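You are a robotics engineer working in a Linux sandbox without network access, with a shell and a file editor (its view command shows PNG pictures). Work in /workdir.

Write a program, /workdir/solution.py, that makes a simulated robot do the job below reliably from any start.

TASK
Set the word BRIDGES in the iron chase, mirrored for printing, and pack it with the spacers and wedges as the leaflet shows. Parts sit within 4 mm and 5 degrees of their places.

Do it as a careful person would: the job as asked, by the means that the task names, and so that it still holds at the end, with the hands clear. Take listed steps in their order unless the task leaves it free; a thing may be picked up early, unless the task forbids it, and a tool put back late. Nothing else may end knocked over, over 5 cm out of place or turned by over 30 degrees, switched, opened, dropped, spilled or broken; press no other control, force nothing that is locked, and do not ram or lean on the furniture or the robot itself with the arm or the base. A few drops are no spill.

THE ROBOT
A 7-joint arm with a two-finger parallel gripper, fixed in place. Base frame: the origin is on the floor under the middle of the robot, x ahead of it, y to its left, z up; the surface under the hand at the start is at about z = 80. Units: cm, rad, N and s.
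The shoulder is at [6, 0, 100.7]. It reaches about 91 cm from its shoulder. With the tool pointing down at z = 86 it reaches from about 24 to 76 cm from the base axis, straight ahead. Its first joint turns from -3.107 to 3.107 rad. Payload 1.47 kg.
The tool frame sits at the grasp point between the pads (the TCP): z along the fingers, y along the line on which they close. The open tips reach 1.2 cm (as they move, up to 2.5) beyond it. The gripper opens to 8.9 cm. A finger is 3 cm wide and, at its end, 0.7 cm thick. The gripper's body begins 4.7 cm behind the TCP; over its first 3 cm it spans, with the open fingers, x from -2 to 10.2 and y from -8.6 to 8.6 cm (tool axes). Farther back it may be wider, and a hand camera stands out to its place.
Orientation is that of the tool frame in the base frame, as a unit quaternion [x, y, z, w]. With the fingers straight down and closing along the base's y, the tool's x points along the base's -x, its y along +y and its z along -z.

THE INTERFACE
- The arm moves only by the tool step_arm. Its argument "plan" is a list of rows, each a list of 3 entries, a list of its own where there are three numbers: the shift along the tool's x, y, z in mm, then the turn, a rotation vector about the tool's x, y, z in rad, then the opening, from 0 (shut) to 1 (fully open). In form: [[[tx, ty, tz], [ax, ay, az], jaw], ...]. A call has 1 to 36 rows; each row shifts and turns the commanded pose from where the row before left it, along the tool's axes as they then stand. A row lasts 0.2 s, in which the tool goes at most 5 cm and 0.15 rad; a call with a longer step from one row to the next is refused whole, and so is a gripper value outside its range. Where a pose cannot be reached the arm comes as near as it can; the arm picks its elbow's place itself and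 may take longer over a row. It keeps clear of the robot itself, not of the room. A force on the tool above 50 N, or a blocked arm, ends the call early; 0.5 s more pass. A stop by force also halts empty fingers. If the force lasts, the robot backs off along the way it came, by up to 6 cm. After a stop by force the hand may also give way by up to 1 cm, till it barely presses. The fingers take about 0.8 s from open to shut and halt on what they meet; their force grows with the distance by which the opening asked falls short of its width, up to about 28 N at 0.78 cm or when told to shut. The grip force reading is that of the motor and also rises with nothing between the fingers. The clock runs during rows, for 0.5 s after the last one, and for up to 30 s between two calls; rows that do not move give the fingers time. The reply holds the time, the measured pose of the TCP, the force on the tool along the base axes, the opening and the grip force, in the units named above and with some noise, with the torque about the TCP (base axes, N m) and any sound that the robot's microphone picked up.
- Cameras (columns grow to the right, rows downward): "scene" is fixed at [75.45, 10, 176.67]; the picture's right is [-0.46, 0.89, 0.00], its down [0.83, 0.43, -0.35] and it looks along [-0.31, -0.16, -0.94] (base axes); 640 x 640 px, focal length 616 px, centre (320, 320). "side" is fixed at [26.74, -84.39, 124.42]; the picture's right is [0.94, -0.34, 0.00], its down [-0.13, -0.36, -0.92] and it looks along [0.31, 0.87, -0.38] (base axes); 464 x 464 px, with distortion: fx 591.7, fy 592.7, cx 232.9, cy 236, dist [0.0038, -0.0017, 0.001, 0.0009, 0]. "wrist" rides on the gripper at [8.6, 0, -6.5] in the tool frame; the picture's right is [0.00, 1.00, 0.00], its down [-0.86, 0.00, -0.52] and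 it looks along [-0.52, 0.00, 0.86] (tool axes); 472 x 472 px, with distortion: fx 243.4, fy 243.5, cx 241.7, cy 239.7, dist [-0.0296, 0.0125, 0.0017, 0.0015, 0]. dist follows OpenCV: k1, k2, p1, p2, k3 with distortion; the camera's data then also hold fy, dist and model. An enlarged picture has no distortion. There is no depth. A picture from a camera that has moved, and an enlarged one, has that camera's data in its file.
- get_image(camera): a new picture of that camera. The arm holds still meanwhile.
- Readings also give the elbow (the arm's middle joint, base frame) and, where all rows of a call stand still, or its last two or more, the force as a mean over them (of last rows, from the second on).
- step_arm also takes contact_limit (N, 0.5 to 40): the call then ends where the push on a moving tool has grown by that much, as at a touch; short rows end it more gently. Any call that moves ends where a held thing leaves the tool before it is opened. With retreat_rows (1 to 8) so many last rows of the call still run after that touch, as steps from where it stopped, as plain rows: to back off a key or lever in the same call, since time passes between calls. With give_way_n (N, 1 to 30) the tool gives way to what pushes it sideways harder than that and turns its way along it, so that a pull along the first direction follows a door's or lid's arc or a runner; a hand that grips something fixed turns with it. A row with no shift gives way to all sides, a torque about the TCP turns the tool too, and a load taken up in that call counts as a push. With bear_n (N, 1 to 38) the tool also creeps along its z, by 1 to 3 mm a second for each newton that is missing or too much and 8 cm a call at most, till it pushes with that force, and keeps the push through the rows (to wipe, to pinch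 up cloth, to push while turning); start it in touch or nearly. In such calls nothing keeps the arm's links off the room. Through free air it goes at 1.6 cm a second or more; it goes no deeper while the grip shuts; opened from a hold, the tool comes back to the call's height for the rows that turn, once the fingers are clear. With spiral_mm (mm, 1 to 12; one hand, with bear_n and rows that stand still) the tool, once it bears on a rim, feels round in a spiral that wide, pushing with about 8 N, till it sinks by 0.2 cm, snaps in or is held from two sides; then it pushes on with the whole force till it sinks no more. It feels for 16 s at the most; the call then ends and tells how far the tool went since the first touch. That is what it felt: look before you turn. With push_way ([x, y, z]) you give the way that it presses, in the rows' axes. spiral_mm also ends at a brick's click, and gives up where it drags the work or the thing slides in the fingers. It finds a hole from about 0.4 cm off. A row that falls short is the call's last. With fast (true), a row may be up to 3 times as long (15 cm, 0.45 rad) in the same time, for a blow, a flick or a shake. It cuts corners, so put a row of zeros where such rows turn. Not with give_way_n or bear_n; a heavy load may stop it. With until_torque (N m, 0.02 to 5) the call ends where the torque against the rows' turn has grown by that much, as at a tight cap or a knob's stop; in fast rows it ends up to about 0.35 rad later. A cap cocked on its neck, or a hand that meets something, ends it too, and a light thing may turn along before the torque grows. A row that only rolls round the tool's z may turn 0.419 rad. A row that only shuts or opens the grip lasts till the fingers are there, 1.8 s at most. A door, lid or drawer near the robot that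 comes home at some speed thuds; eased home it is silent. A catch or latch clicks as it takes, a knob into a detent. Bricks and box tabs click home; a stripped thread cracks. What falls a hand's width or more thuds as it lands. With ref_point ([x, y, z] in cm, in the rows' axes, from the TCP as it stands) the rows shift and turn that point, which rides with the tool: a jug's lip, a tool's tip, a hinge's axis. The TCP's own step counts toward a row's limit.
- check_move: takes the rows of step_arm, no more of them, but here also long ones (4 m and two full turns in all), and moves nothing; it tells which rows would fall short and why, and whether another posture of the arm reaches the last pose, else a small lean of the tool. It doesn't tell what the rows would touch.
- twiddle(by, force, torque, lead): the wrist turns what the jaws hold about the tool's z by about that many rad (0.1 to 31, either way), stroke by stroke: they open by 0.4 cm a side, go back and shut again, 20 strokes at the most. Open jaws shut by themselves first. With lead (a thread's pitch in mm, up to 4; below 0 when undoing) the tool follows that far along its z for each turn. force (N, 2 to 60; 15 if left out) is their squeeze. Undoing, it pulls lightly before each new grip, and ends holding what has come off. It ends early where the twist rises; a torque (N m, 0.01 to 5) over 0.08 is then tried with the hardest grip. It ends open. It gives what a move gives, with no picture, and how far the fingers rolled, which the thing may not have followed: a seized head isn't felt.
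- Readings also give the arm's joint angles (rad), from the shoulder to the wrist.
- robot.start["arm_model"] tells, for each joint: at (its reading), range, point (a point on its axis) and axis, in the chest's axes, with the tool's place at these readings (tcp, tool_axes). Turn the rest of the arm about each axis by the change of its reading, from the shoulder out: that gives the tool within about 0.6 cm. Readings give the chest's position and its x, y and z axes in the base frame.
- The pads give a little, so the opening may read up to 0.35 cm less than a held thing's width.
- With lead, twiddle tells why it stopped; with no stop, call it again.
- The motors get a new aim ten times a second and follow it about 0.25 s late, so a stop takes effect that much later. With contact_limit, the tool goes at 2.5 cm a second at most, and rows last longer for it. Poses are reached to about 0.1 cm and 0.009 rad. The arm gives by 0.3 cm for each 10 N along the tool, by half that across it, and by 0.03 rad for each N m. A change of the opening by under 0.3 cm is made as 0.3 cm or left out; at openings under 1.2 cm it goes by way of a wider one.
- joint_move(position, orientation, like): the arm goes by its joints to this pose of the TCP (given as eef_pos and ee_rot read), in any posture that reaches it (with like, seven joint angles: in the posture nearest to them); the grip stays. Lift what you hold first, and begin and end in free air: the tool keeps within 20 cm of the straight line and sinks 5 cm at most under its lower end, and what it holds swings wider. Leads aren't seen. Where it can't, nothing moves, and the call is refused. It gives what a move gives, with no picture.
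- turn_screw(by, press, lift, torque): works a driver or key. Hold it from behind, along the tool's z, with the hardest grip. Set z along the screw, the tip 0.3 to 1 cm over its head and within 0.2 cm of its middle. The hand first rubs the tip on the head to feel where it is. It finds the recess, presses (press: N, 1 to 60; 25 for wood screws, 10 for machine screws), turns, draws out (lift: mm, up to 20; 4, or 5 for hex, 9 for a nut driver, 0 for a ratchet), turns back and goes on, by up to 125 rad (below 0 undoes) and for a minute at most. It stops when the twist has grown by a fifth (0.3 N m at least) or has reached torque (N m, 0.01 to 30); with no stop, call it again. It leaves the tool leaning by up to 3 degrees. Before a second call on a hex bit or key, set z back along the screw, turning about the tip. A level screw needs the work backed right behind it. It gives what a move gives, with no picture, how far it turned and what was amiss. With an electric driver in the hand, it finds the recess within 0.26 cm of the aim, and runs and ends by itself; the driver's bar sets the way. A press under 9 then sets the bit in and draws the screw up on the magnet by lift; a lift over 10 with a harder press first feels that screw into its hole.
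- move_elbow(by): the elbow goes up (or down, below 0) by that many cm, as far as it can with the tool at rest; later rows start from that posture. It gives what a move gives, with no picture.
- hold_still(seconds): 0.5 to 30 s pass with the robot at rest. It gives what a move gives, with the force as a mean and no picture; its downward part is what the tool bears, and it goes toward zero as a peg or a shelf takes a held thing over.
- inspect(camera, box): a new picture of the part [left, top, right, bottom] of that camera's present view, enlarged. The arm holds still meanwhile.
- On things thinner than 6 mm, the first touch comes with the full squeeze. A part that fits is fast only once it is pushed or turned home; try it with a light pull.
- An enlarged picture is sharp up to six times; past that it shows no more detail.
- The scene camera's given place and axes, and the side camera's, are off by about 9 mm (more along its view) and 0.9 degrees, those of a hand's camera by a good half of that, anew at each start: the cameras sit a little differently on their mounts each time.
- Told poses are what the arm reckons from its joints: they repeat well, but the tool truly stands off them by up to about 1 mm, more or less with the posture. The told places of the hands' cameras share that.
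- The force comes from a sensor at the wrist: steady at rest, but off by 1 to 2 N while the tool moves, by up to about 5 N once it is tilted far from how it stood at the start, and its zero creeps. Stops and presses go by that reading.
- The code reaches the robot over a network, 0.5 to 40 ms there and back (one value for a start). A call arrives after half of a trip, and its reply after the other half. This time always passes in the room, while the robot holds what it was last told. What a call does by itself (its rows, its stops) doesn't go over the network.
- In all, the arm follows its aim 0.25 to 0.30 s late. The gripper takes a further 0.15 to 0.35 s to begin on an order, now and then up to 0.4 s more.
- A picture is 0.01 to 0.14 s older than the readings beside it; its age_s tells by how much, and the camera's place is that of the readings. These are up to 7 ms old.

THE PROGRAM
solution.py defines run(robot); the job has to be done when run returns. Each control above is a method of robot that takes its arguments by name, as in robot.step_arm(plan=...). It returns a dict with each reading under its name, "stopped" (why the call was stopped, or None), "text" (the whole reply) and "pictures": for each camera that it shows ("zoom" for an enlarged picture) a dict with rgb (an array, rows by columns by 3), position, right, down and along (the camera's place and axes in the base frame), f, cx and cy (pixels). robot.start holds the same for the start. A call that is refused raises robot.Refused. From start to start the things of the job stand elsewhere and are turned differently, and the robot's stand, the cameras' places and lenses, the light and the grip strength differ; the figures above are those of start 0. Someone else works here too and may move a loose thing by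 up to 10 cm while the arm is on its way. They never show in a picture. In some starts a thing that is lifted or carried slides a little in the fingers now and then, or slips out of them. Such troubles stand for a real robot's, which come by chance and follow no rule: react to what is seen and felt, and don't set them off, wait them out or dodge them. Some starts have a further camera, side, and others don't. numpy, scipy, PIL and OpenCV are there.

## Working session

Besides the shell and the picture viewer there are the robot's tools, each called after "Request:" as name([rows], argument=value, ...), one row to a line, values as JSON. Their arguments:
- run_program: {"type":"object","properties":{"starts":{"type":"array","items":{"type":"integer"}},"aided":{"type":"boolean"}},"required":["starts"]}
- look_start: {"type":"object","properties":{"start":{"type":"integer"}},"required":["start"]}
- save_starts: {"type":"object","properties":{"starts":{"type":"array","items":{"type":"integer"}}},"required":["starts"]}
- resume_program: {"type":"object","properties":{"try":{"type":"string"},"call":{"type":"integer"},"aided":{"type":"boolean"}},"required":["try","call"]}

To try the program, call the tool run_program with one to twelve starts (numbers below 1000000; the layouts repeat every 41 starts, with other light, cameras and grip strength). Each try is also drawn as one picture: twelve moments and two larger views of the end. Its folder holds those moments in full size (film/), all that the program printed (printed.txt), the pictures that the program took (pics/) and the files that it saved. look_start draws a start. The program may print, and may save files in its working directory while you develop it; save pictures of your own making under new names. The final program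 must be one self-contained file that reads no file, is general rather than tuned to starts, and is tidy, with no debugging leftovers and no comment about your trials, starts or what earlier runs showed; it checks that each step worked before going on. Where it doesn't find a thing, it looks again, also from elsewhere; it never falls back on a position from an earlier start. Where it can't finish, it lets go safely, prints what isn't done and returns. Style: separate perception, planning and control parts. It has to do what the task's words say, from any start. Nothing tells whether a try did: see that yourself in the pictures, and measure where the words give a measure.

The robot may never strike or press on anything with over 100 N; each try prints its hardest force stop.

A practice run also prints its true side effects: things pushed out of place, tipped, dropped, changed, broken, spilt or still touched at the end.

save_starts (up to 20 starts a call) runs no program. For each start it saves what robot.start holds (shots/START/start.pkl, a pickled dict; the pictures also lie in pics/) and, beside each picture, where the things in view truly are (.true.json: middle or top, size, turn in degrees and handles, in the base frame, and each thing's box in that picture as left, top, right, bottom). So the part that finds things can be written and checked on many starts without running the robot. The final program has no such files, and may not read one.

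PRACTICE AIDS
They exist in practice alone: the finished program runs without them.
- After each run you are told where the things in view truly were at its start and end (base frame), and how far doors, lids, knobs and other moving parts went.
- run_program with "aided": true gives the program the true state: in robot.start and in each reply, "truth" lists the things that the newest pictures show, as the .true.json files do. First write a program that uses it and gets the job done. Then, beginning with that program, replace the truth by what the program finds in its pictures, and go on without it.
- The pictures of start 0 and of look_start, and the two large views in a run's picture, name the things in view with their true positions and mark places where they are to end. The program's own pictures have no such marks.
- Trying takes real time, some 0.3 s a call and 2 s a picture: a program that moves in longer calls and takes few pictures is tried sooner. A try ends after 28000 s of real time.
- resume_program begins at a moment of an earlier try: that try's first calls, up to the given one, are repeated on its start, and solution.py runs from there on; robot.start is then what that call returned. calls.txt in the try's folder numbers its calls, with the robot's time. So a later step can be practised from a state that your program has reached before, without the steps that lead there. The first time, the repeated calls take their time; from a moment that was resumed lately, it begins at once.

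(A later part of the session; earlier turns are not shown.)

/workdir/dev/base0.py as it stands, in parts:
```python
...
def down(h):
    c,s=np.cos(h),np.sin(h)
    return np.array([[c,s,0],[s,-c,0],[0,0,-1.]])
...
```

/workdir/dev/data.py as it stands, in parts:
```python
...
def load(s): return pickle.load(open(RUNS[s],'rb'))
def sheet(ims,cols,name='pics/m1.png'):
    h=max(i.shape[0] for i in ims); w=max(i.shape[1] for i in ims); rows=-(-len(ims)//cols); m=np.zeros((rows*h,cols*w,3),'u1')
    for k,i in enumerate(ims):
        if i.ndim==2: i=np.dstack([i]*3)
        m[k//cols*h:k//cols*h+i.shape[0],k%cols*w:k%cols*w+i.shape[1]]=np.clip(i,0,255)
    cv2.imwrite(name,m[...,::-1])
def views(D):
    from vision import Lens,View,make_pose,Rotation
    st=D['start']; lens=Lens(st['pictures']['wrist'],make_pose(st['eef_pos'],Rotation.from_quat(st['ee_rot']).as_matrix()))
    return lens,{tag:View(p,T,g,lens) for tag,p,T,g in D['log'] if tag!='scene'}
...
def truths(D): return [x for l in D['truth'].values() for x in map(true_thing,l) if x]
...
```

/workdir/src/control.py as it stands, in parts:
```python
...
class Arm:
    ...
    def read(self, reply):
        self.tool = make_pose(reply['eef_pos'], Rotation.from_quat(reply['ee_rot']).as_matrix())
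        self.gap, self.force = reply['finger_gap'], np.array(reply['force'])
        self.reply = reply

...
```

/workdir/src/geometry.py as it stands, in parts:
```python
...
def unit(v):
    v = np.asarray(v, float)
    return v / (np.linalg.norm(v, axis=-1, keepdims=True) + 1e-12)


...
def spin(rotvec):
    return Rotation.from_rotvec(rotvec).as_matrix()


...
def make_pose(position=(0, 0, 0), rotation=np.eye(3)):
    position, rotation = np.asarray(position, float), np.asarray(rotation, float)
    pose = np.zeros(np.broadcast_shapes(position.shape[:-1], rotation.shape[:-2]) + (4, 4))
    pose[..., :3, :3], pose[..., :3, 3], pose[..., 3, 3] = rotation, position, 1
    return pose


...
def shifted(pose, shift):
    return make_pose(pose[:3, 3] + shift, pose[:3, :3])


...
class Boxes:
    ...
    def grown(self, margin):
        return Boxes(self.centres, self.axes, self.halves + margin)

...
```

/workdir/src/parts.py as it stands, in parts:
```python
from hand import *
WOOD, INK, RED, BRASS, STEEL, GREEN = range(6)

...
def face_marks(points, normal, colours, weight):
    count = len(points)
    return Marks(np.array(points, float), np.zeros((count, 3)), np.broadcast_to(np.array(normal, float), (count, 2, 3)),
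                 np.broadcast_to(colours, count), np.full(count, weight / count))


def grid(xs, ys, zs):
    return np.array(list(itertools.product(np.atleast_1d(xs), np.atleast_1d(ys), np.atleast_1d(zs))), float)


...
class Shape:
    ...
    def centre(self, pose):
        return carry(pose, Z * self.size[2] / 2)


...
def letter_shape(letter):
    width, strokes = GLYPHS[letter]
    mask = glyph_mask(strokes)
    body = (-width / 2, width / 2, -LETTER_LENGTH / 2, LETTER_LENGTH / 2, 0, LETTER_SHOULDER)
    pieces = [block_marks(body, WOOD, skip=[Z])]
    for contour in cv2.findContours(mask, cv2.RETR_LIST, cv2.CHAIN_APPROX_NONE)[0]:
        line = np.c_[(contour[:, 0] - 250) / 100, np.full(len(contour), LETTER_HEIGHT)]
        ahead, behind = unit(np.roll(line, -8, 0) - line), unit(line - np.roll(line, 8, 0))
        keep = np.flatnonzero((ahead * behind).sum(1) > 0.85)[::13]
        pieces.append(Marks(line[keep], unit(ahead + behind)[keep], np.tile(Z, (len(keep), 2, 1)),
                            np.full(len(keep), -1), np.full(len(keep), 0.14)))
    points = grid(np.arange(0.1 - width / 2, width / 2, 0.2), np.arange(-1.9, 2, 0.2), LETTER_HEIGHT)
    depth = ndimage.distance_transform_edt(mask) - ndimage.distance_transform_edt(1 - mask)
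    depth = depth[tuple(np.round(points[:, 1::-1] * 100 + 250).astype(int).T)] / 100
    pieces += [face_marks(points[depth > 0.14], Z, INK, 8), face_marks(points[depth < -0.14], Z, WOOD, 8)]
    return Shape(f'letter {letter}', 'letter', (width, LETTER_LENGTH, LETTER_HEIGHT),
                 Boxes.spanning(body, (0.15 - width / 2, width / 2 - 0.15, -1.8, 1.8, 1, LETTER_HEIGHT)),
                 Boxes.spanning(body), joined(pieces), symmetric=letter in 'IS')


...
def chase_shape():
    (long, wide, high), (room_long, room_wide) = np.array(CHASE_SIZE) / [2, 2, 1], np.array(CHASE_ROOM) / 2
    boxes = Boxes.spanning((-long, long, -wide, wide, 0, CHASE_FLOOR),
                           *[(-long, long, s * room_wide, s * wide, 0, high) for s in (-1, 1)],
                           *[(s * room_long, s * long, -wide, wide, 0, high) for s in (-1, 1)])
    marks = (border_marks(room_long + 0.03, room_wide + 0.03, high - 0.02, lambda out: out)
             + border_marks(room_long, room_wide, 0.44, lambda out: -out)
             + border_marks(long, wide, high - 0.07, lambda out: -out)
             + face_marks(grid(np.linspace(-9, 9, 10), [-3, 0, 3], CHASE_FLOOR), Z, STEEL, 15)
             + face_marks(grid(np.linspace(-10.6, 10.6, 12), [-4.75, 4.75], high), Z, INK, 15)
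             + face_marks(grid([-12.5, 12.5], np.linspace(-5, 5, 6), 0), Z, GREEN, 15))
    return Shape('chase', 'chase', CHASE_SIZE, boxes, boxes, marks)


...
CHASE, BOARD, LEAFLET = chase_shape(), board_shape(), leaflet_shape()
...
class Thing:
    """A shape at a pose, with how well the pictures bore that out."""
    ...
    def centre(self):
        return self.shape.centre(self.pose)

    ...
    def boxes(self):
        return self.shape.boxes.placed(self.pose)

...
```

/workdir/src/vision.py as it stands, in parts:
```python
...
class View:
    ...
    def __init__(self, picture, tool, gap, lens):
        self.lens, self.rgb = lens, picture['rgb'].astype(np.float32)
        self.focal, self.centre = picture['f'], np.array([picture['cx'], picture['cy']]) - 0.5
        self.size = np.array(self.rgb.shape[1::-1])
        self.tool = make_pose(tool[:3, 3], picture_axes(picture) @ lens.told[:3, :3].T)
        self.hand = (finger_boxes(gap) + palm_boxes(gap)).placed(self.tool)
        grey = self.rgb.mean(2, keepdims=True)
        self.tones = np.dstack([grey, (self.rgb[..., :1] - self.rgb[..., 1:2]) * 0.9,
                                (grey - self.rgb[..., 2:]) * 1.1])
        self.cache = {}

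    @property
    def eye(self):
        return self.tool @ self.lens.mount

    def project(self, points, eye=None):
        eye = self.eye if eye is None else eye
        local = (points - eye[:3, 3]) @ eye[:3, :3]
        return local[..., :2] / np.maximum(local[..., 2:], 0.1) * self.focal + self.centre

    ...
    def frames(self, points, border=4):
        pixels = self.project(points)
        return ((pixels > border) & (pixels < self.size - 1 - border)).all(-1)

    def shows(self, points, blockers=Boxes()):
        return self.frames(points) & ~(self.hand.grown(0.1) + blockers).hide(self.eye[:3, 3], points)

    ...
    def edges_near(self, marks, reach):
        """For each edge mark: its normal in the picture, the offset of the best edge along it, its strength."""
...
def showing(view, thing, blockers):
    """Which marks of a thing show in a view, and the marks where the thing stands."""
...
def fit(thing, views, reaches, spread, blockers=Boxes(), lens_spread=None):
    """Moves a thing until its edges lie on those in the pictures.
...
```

View /workdir/pics/m1.png

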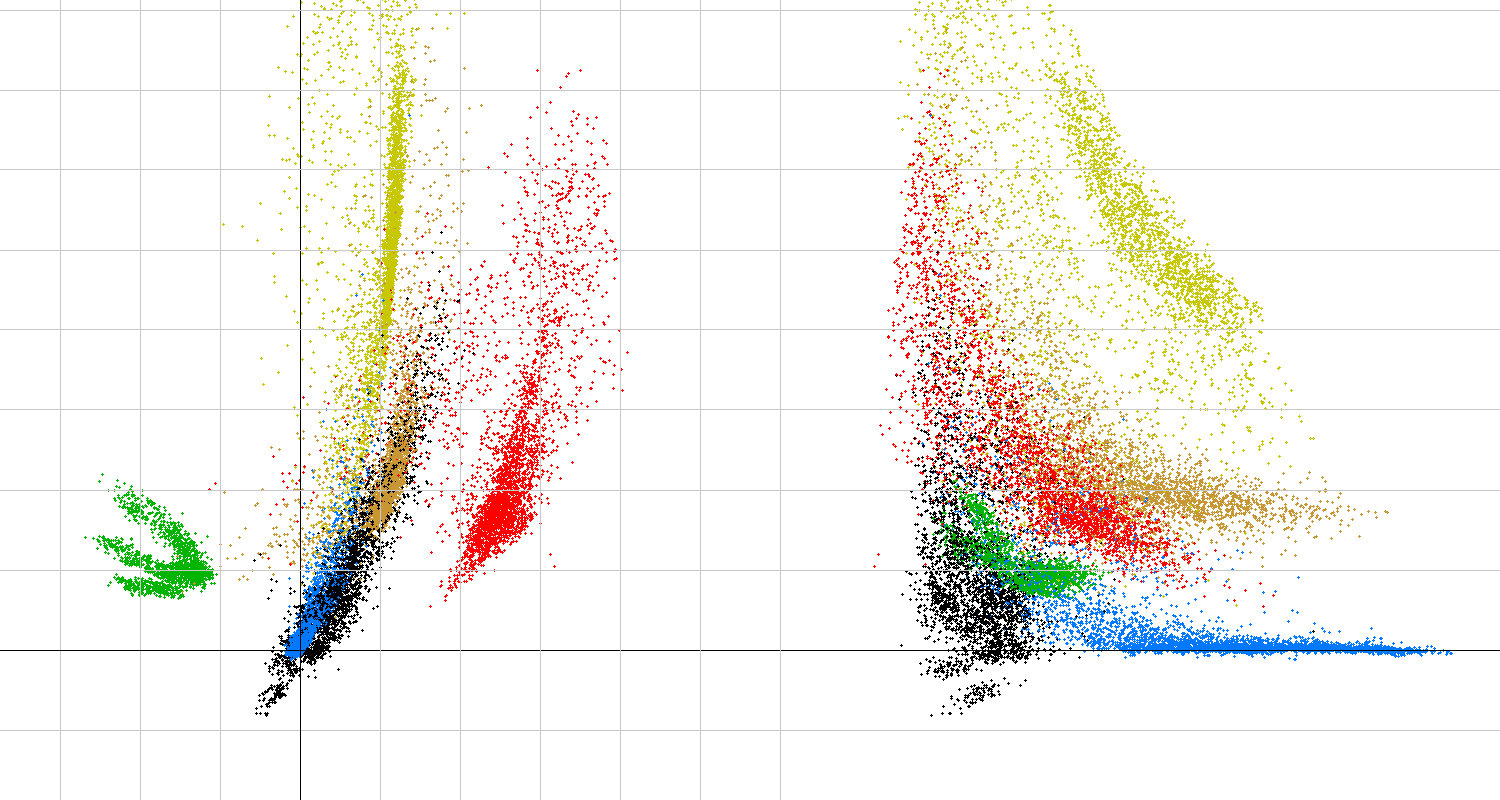

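```bash
cd /workdir && python3 - <<'E'
s=open('src/parts.py').read()
s=s.replace("WOOD, INK, RED, BRASS, STEEL, GREEN = range(6)","WOOD, BARE, INK, RED, BRASS, STEEL, GREEN = range(7)")
s=s.replace("face_marks(points[depth < -0.14], Z, WOOD, 8)","face_marks(points[depth < -0.14], Z, BARE, 8)")
s=s.replace("""             + face_marks(grid(np.linspace(-10.6, 10.6, 12), [-4.75, 4.75], high), Z, INK, 15)\n""","")
open('src/parts.py','w').write(s)
E
cat > src/detect.py <<'E'
from vision import *
DIRECTIONS = 8


def ramp(values, zero, one):
    return np.clip((values - zero) / (one - zero), 0, 1)


def colour_maps(rgb, cell):
    """How well each pixel fits each colour of the marks; rgb is white-balanced, with cell cm to a pixel."""
    red, green, blue = np.moveaxis(rgb + 6, 2, 0)
    u, v = np.log(red / green), np.log(green / blue)
    warmth = np.maximum(red - blue, 0)
    window = np.ones((2 * int(0.5 / cell) + 1,) * 2, np.uint8)
    most, least = cv2.dilate(warmth, window), cv2.erode(warmth, window)
    ink = ramp((most - warmth) / (most - least + 0.25 * most + 3), 0.3, 0.55)
    is_green, is_red = ramp(u, -0.05, -0.18), ramp(u - 0.15 * v, 0.25, 0.36)
    wood = ramp(u, -0.02, 0.08) * ramp(v, 0.12, 0.25) * (1 - is_red)
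    return np.array([wood, wood * (1 - ink), ink * (1 - is_green) * (1 - is_red), is_red,
                     ramp(v, 0.5, 0.75) * (1 - is_red), ramp(np.hypot(u, 0.6 * v), 0.25, 0.12), is_green])


def direction_maps(tones):
    """How clearly an edge of each direction passes within a pixel."""
    tones = cv2.GaussianBlur(tones, (0, 0), 0.7)
    level = cv2.blur(tones[..., 0], (7, 7))[..., None] + 25
    gx, gy = (cv2.Sobel(tones, -1, *order) / (4 * level) for order in ((1, 0), (0, 1)))
    cosine, sine, power = (gy * gy - gx * gx).sum(2), -2 * (gx * gy).sum(2), (gx * gx + gy * gy).sum(2) + 1e-9
    clear = power / (power + 0.04 ** 2 + 0.7 * cv2.blur(power, (7, 7)))
    maps = [clear * np.maximum((cosine * np.cos(a) + sine * np.sin(a)) / power, 0) ** 2
            for a in (2 * np.pi * k / DIRECTIONS for k in range(DIRECTIONS))]
    return np.array([0.7 * cv2.dilate(m, np.ones((3, 3), np.uint8)) + 0.7 * m for m in np.float32(maps)])


class Patch:
    """The surroundings of a point in one view, resampled to cell cm a pixel."""

    def __init__(self, view, point, radius, cell):
        self.view, self.cell, self.half = view, cell, int(radius / cell) + 2
        self.middle, self.zoom = view.project(point), view.scale(point) * cell
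        self.rgb = self.cut(view.rgb) / view.lens.white.astype(np.float32)

    def cut(self, image):
        fine = int(np.ceil(self.zoom))
        side = 2 * self.half + 1
        corner = self.middle - self.zoom * (self.half + 0.5 - 0.5 / fine)
        warp = np.c_[np.eye(2) * self.zoom / fine, corner]
        cut = cv2.warpAffine(image, warp, (side * fine,) * 2, flags=cv2.INTER_LINEAR | cv2.WARP_INVERSE_MAP,
                             borderMode=cv2.BORDER_REPLICATE)
        return cv2.resize(cut, (side, side), interpolation=cv2.INTER_AREA)

    def pixels(self, points):
        return (self.view.project(points) - self.middle) / self.zoom + self.half

    def cells(self, points):
        column, row = np.moveaxis(np.clip(np.rint(self.pixels(points)), 0, 2 * self.half).astype(np.int32), -1, 0)
        return row * (2 * self.half + 1) + column

    def colours(self):
        return colour_maps(self.rgb, self.cell)

    def gains(self):
        """What a mark of each direction and colour gains at each pixel; nothing where the view is blind."""
        maps = np.r_[direction_maps(self.cut(self.view.tones)) - 0.3, self.colours() - 0.8]
        return (maps * (self.cut(self.view.clear) > 0.99)).astype(np.float32)


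def attitudes(shape, cell, upset):
    """Rotations in which a shape may rest: upright, or (upset) leaning, lying and upside down."""
    rests = [np.zeros(3)]
    if upset:
        rests = [way * np.pi / 2 for way in (X, -X)][:1 if shape.symmetric else 2]
        if shape.radius < 3:
            rests += [Y * np.pi / 2, -Y * np.pi / 2, X * np.pi]
            rests += [lean * np.array([np.cos(a), np.sin(a), 0])
                      for lean in (0.25, 0.52) for a in np.arange(8) * np.pi / 4]
        else:
            rests += [X * 0.45, -X * 0.45, Y * 0.8 / shape.radius, -Y * 0.8 / shape.radius]
    turn = np.pi if shape.symmetric and not upset else 2 * np.pi
    yaws = np.linspace(0, turn, int(turn * shape.radius / (3 * cell)) + 1, endpoint=False)
    return np.array([spin(Z * yaw) @ rest for rest in spin(rests) for yaw in yaws])


def search(shape, rotations, levels, spot, span, patches, keep=2):
    """The likeliest poses of a shape that rests on one of the levels with its middle within span of a spot."""
    marks = shape.marks[::max(1, len(shape.marks.points) // 110)]
    share = shape.marks.weights.sum() / marks.weights.sum()
    lows = (shape.boxes.corners().reshape(-1, 3) @ rotations[:, 2].T).min(0)
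    places = np.c_[spot[:2] - rotations[:, :2, 2] * shape.size[2] / 2, -lows]
    poses = np.concatenate([make_pose(places + Z * level, rotations) for level in levels])
    turns = poses[:, :3, :3].transpose(0, 2, 1)
    points, ways = marks.points @ turns + poses[:, None, :3, 3], marks.ways @ turns
    steps = np.arange(-span, span + 1e-6, 2 * patches[0][0].cell)
    shifts, scores = grid(steps, steps, 0), 0
    for patch, gains in patches:
        towards = np.einsum('hij,hi->hj', poses[:, :3, :3], unit(patch.view.eye[:3, 3] - poses[:, :3, 3]))
        facing = np.einsum('mki,hi->hmk', marks.normals, towards).max(2)
        weights = np.float32(marks.weights * (facing > np.where(marks.colours < 0, 0.03, 0.25)))
        way = patch.pixels(points + 0.01 * ways) - patch.pixels(points)
        direction = np.rint(np.arctan2(way[..., 1], way[..., 0]) / np.pi * DIRECTIONS).astype(np.int32) % DIRECTIONS
        cells = np.where(marks.colours < 0, direction, DIRECTIONS + marks.colours) * gains[0].size + patch.cells(points)
        moves = patch.cells(spot + shifts) - patch.cells(spot)
        table = gains.ravel()
        scores = scores + np.array([np.einsum('hm,hm->h', table.take(cells + move, mode='clip'), weights)
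                                    for move in moves])
    best = []
    for _ in range(keep):
        shift, which = np.unravel_index(np.argmax(scores), scores.shape)
        best.append(Thing(shape, shifted(poses[which], shifts[shift]), 0, scores[shift, which] * share / len(patches)))
        scores[:, np.einsum('hij,ij->h', poses[:, :3, :3], poses[which, :3, :3]) > 2.85] = -np.inf
    return best


def best_views(views, point, radius, count, blockers):
    """The views that show most of the surroundings of a point."""
    ring = point + grid([-radius, 0, radius], [-radius, 0, radius], 0)
    shares = np.array([view.shows(ring, blockers).mean() if view.frames(point) else 0 for view in views])
    order = np.argsort(-shares - 1e-3 * np.array([view.scale(point) for view in views]))
    return [views[i] for i in order[:count] if shares[i] > 0.4]


def judge(thing, views, blockers):
    """Sets how well the pictures bear a thing out: as a share (match) and as a sum (evidence)."""
    sums = np.zeros((2, 2))
    for view in views:
        seen, marks = showing(view, thing, blockers)
        edges, faces = marks[seen & (marks.colours < 0)], marks[seen & (marks.colours >= 0)]
        if len(edges.points) > 5:
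            slack = max(0.06 * view.scale(thing.centre), 0.9)
            _, offsets, strength = view.edges_near(edges, 1.7 * slack)
            sums[0] += edges.weights @ (strength * np.exp(-0.5 * (offsets / slack) ** 2)), edges.weights.sum()
        if len(faces.points):
            patch = Patch(view, thing.centre, 1.3 * thing.shape.radius + 1.5, 0.08)
            colours = patch.colours().reshape(GREEN + 1, -1)
            sums[1] += faces.weights @ colours[faces.colours, patch.cells(faces.points)], faces.weights.sum()
    edge_share, colour_share = sums[:, 0] / np.maximum(sums[:, 1], 3)
    thing.match = edge_share * colour_share
    thing.evidence = (sums[:, 0] - [0.3, 0.8] * sums[:, 1]).sum() / max(len(views), 1)
    return thing


def refine(thing, views, blockers, doubt=1.0):
    """Fits a thing in all six ways, starting doubt times a search step off at most, and judges it."""
    lean = 0.25 * doubt * np.array([1, 2.5 / max(thing.shape.radius, 2.5)])
    reaches = [0.3, 0.25, 0.2, 0.15, 0.1, 0.08][0 if doubt > 0.5 else 2:]
    return judge(fit(thing, views, reaches, [0.5, 0.5, 0.4 * doubt, *lean, 0.15], blockers), views, blockers)


class Relief:
    """Heights of what stands out over an area, from the level at which the views agree about its outlines."""
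    CELL = 0.2

    def __init__(self, views, corner, size, table, blockers):
        self.corner, self.shape = np.array(corner), tuple(int(side / self.CELL) for side in size)
        details = [self.detail(view, table, blockers) for view in views]
        levels = table + np.r_[0:4:0.25, 4:6:0.4, 6:13:0.6]
        agreement, count = self.agreement(views, details, table)
        self.seen, self.height, best = count > 2.5, np.full(self.shape, table), agreement + 0.3
        self.contrast = self.total([d[..., :1] ** 2 + d[..., 1:2] ** 2 for d in details], views, table)[..., 0] / np.maximum(count, 1)
        for level in levels[1:]:
            agreement, count = self.agreement(views, details, level)
            better = (agreement > np.maximum(best, 0.6)) & (count > 2.5)
            self.height[better], best[better] = level, agreement[better]

    def detail(self, view, table, blockers):
        """Local contrast in two tones, its square, and where the view is clear."""
        scale = view.focal / (view.eye[2, 3] - table)
        clear = view.clear * view.clear_of(blockers)
        fine, coarse = (cv2.GaussianBlur(view.tones[..., :2], (0, 0), blur * scale) for blur in (0.11, 0.3))
        detail = (fine - coarse) / (coarse[..., :1] + 25)
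        power = cv2.GaussianBlur((detail ** 2).sum(2), (0, 0), 0.3 * scale)
        detail *= (clear / np.sqrt(power + 0.012 ** 2))[..., None]
        return np.dstack([detail, (detail ** 2).sum(2), clear]).astype(np.float32)

    def total(self, images, views, level):
        """The sum of images, one for each view, laid on a level plane."""
        total = np.zeros(self.shape + images[0].shape[2:], np.float32)
        for image, view in zip(images, views):
            plane = np.c_[Y * self.CELL, X * self.CELL, np.r_[self.corner, level] - view.eye[:3, 3]]
            warp = np.array([[view.focal, 0, view.centre[0]], [0, view.focal, view.centre[1]], Z]) @ view.eye[:3, :3].T @ plane
            frame = grid([0, view.size[0]], [0, view.size[1]], 1) @ np.linalg.inv(warp).T
            frame = frame[:, :2] / np.maximum(frame[:, 2:], 1e-6)
            (left, top), (right, bottom) = np.clip([frame.min(0), frame.max(0)], 0, self.shape[::-1]).astype(int)
            if right > left and bottom > top:
                part = total[top:bottom, left:right]
                part += cv2.warpPerspective(image, warp @ [[1, 0, left], [0, 1, top], Z], part.shape[1::-1],
                                            flags=cv2.INTER_LINEAR | cv2.WARP_INVERSE_MAP).reshape(part.shape)
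        return total

    def agreement(self, views, details, level):
        first, second, squares, count = cv2.split(self.total(details, views, level))
        shared = cv2.GaussianBlur(first ** 2 + second ** 2 - squares, (0, 0), 2)
        pairs = np.maximum(count - 1, 0)
        return shared / cv2.GaussianBlur(pairs * (squares + 0.15 * count) + 1e-3, (0, 0), 2), count

    def points(self, where):
        rows, columns = np.nonzero(where)
        return np.c_[self.corner + self.CELL * np.c_[rows, columns], self.height[where]]
E
python3 - <<'E'
s=open('/workdir/src/vision.py').read()
s=s.replace("""        self.cache = {}

""","""        self.clear = self.clear_of(self.hand)
        self.cache = {}

    def clear_of(self, boxes):
        \"\"\"A picture that is 1 where none of the boxes is in the way.\"\"\"
        clear = np.ones(self.rgb.shape[:2], np.float32)
        for corners in boxes.grown(0.25).corners():
            outline = cv2.convexHull(np.clip(self.project(corners), -2e4, 2e4).astype(np.int32))
            cv2.fillConvexPoly(clear, outline, 0)
        return cv2.erode(clear, np.ones((5, 5), np.uint8), borderValue=0)

""")
open('/workdir/src/vision.py','w').write(s)
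E
cat > dev/t4.py <<'E'
from data import *
from detect import *
M=pickle.load(open('dev/mounts.pkl','rb')); ims=[]
for s in map(int,sys.argv[1:]):
    D=load(s); lens,V=views(D); T=truths(D); lens.mount,cp=M[s]; S=[v for k,v in V.items() if k[0] in 's']; t0=time.time()
    L=Thing(LEAFLET,shifted(cp,[7.45,-1.4,-1.5]))
    r=Relief(S,cp[:2,3]-[28,52],(52,104),cp[2,3]-1.5,L.solid); print(s,time.time()-t0)
    h=r.height-(cp[2,3]-1.5); im=cv2.applyColorMap(np.clip(h*32,0,255).astype('u1'),cv2.COLORMAP_TURBO)[...,::-1].copy(); im[h==0]=(np.clip(255-r.contrast[h==0]*150,80,255))[:,None]; im[~r.seen&(h==0)]=0
    ims.append(cv2.resize(im[::-1,::-1],None,fx=1.5,fy=1.5,interpolation=cv2.INTER_NEAREST))
sheet(ims,2)
E
python3 dev/t4.py 8 2 13 14 19 10
```

```text
8 0.7542650699615479
2 0.746976375579834
13 0.7130439281463623
14 0.6881768703460693
19 0.7156541347503662
10 0.7440567016601562
```

View /workdir/pics/m1.png

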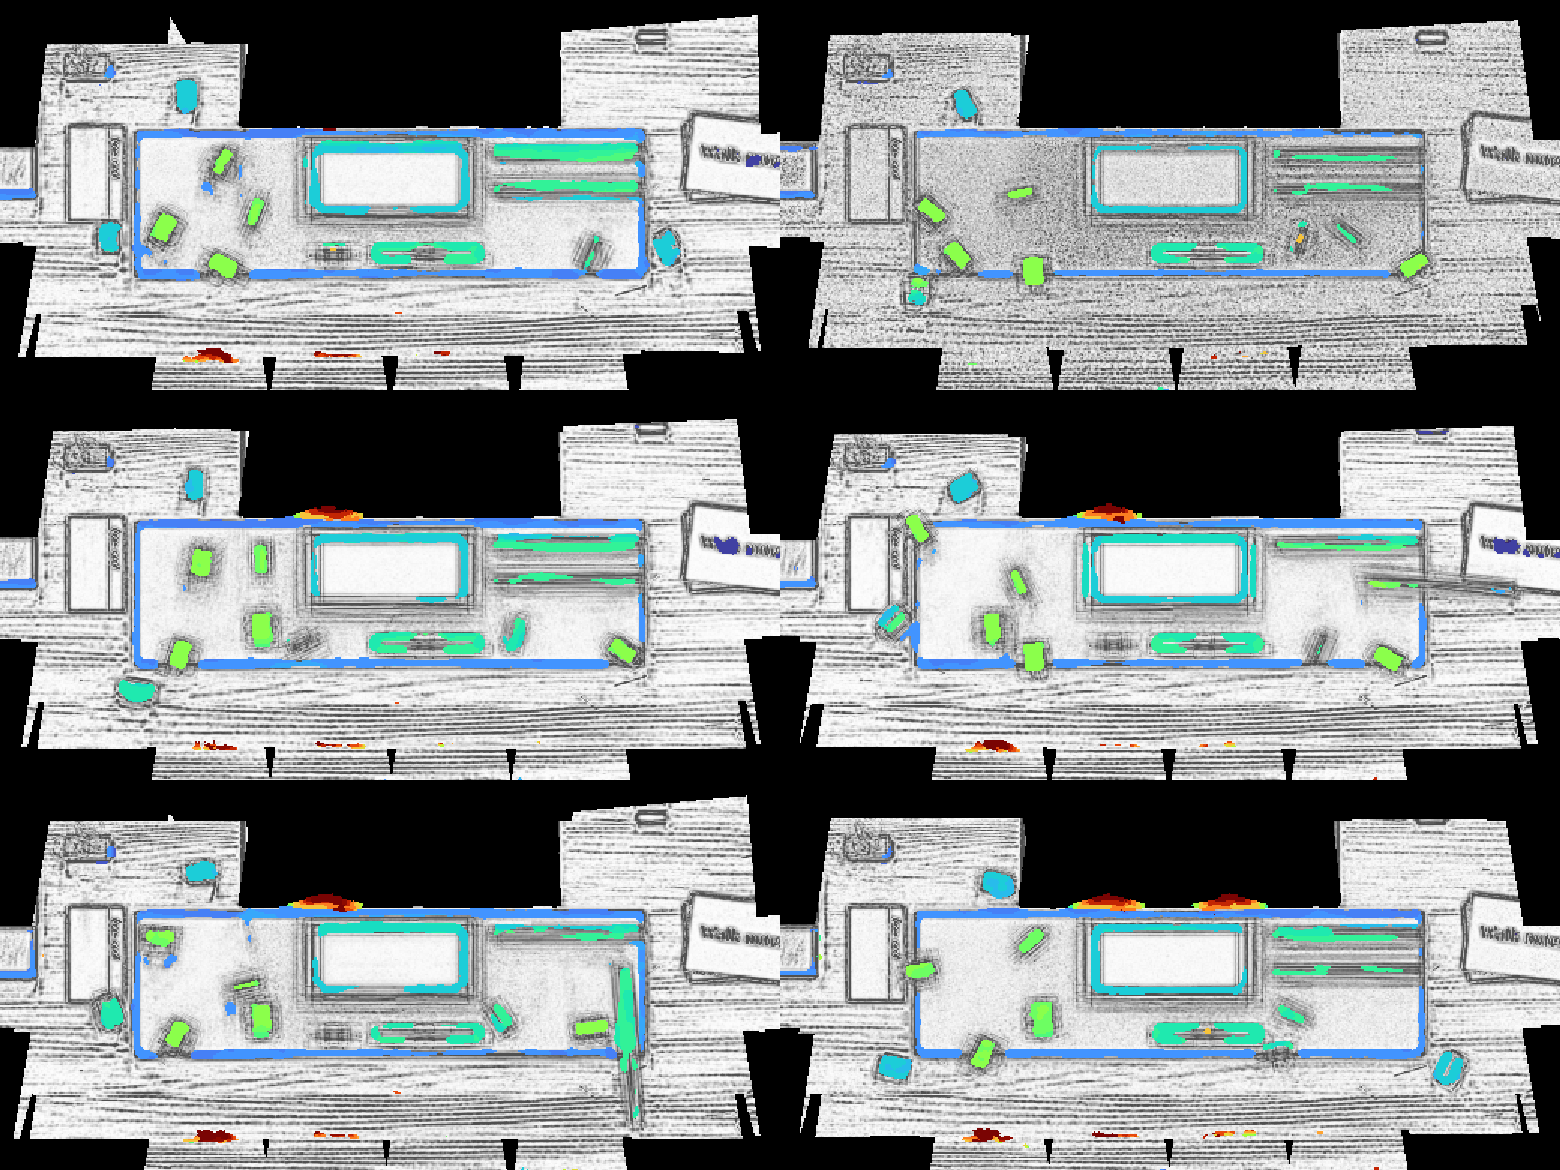

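```bash
cd /workdir && python3 - <<'E'
s=open('src/detect.py').read()
a=s.index("class Relief"); b=s.index("    def total(")
s=s[:a]+'''class Relief:
    """Heights of what stands out over an area, from the level at which the views agree about its outlines."""
    CELL = 0.2

    def __init__(self, views, corner, size, table, blockers):
        self.corner, self.shape = np.array(corner), tuple(int(side / self.CELL) for side in size)
        self.views, self.table, self.clear = views, table, [view.clear * view.clear_of(blockers) for view in views]
        self.low = self.sweep(0.11, 0.012, np.arange(0.25, 4.6, 0.25), 3)
        self.tall = self.sweep(GR, FL, np.arange(0.5, 13, 0.5), 4)

    def sweep(self, grain, noise, heights, fewest):
        """For each cell the height at which at least so many views agree best, if far better than on the table."""
        details = [self.detail(view, clear, grain, noise) for view, clear in zip(self.views, self.clear)]
        result, best = np.zeros(self.shape), np.maximum(self.agreement(details, 0, grain)[0] + 0.3, 0.6)
        for height in heights:
            agreement, count = self.agreement(details, height, grain)
            better = (agreement > best) & (count > fewest - 0.5)
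            result[better], best[better] = height, agreement[better]
        return result

    def detail(self, view, clear, grain, noise):
        """Local contrast in two tones, its square, and where the view is clear."""
        blur = grain * view.focal / (view.eye[2, 3] - self.table)
        fine, coarse = (cv2.GaussianBlur(view.tones, (0, 0), k * blur) for k in (1, 2.7))
        detail = (fine - coarse)[..., ::2] * np.float32([LW, 1]) / (coarse[..., :1] + 25)
        power = cv2.GaussianBlur((detail ** 2).sum(2), (0, 0), 2.7 * blur)
        detail *= (clear / np.sqrt(power + noise ** 2))[..., None]
        return np.dstack([detail, (detail ** 2).sum(2), clear])

    def agreement(self, details, height, grain):
        first, second, squares, count = cv2.split(self.total(details, height))
        blur = 3.5 * grain / self.CELL
        shared = cv2.GaussianBlur(first ** 2 + second ** 2 - squares, (0, 0), blur)
        return shared / cv2.GaussianBlur(np.maximum(count - 1, 0) * (squares + 0.15 * count) + 1e-3, (0, 0), blur), count

    def total(self, images, height):
        """The sum of images, one for each view, laid on a level plane."""
        total = np.zeros(self.shape + images[0].shape[2:], np.float32)
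        for image, view in zip(images, self.views):
            plane = np.c_[Y * self.CELL, X * self.CELL, np.r_[self.corner, self.table + height] - view.eye[:3, 3]]
            warp = np.array([[view.focal, 0, view.centre[0]], [0, view.focal, view.centre[1]], Z]) @ view.eye[:3, :3].T @ plane
            frame = grid([0, view.size[0]], [0, view.size[1]], 1) @ np.linalg.inv(warp).T
            frame = frame[:, :2] / np.maximum(frame[:, 2:], 1e-6)
            (left, top), (right, bottom) = np.clip([frame.min(0), frame.max(0)], 0, self.shape[::-1]).astype(int)
            if right > left and bottom > top:
                part = total[top:bottom, left:right]
                part += cv2.warpPerspective(image, warp @ [[1, 0, left], [0, 1, top], Z], part.shape[1::-1],
                                            flags=cv2.INTER_LINEAR | cv2.WARP_INVERSE_MAP).reshape(part.shape)
        return total
GR,FL,LW=0.3,0.008,0.3
'''
open('src/detect.py','w').write(s)
E
cat > dev/t4.py <<'E'
from data import *
from detect import *
import detect
M=pickle.load(open('dev/mounts.pkl','rb')); ims=[]
for s in map(int,sys.argv[1:]):
    D=load(s); lens,V=views(D); T=truths(D); lens.mount,cp=M[s]; S=[v for k,v in V.items() if k[0] in 's']; t0=time.time()
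    L=Thing(LEAFLET,shifted(cp,[7.45,-1.4,-1.5]))
    for par in ((.2,.006,.4),(.3,.008,.15),(.45,.008,.3)):
        detect.GR,detect.FL,detect.LW=par
        r=Relief(S,cp[:2,3]-[28,52],(52,104),cp[2,3]-1.5,L.solid)
        h=r.tall; im=cv2.applyColorMap(np.clip(h*25,0,255).astype('u1'),cv2.COLORMAP_TURBO)[...,::-1].copy(); im[h==0]=255
        ims.append(im[::-1,::-1])
sheet(ims,3)
E
python3 dev/t4.py 8 2 13 10
```

```text
(no output)
```

View /workdir/pics/m1.png

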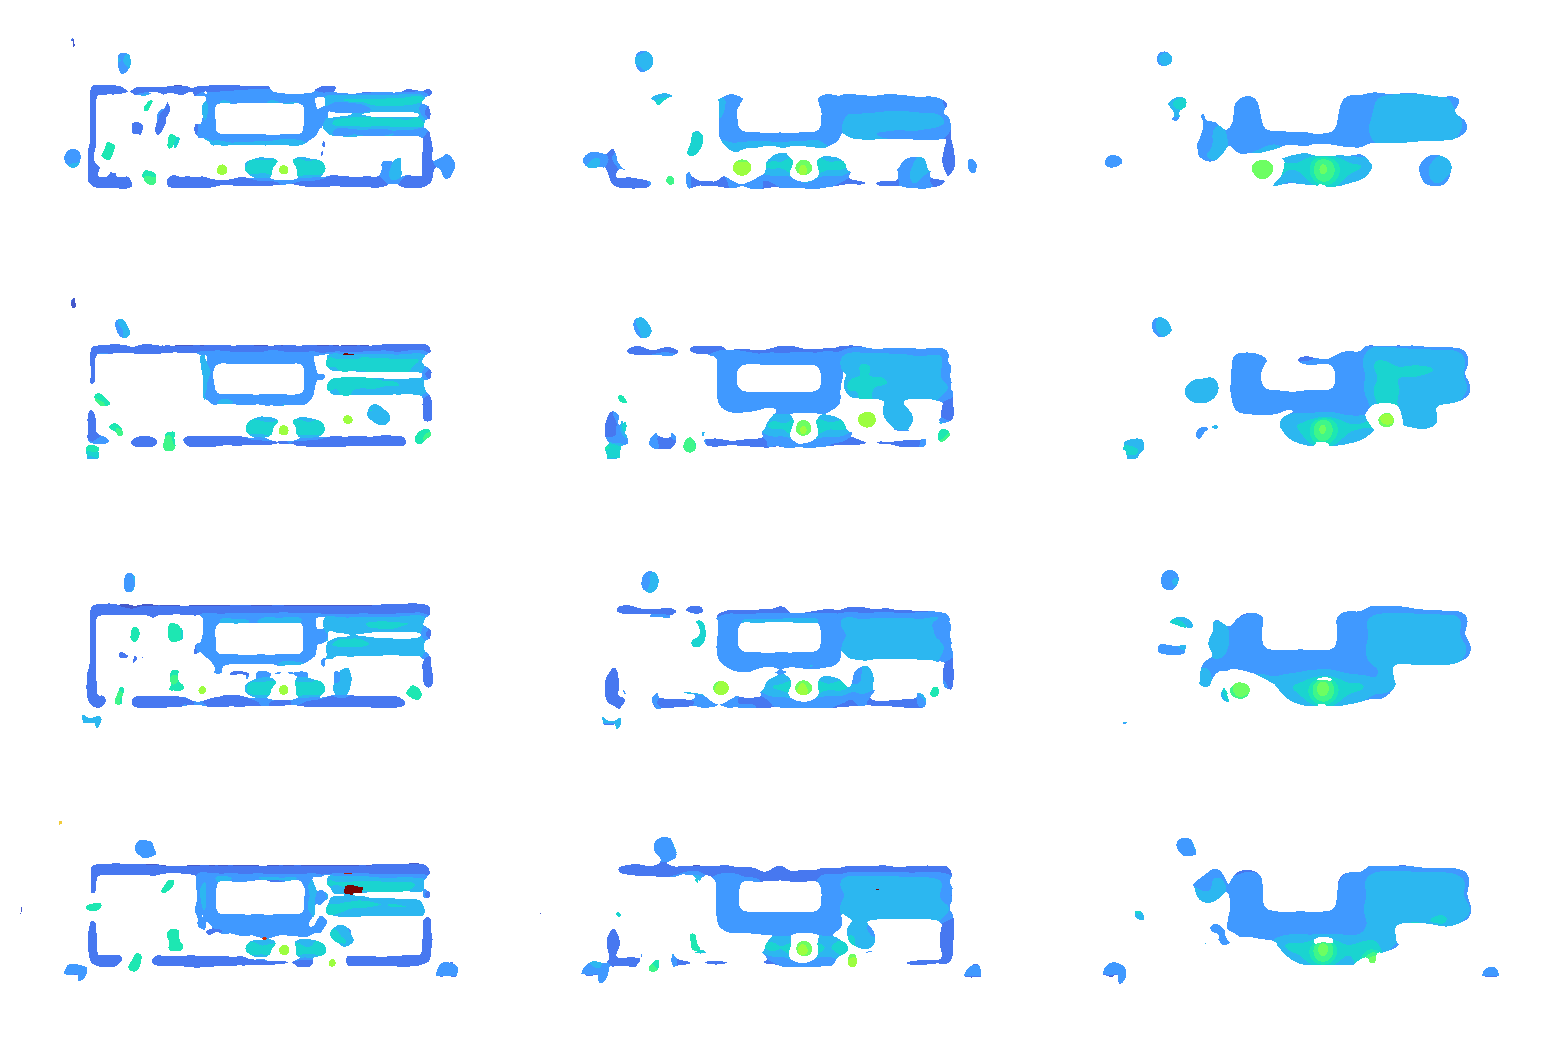

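```bash
cd /workdir && sed -i 's/np.arange(0.5, 13, 0.5), 4)/np.arange(0.5, 13, 0.5), 2)/' src/detect.py && sed -i 's/ims.append(im\[::-1,::-1\])/ims.append(cv2.resize(im[::-1,::-1][:110,:170],None,fx=2,fy=2,interpolation=0))/' dev/t4.py && python3 dev/t4.py 8 2 13 10 && sed -i 's/np.arange(0.5, 13, 0.5), 2)/np.arange(0.5, 13, 0.5), 4)/' src/detect.py
```

```text
(no output)
```

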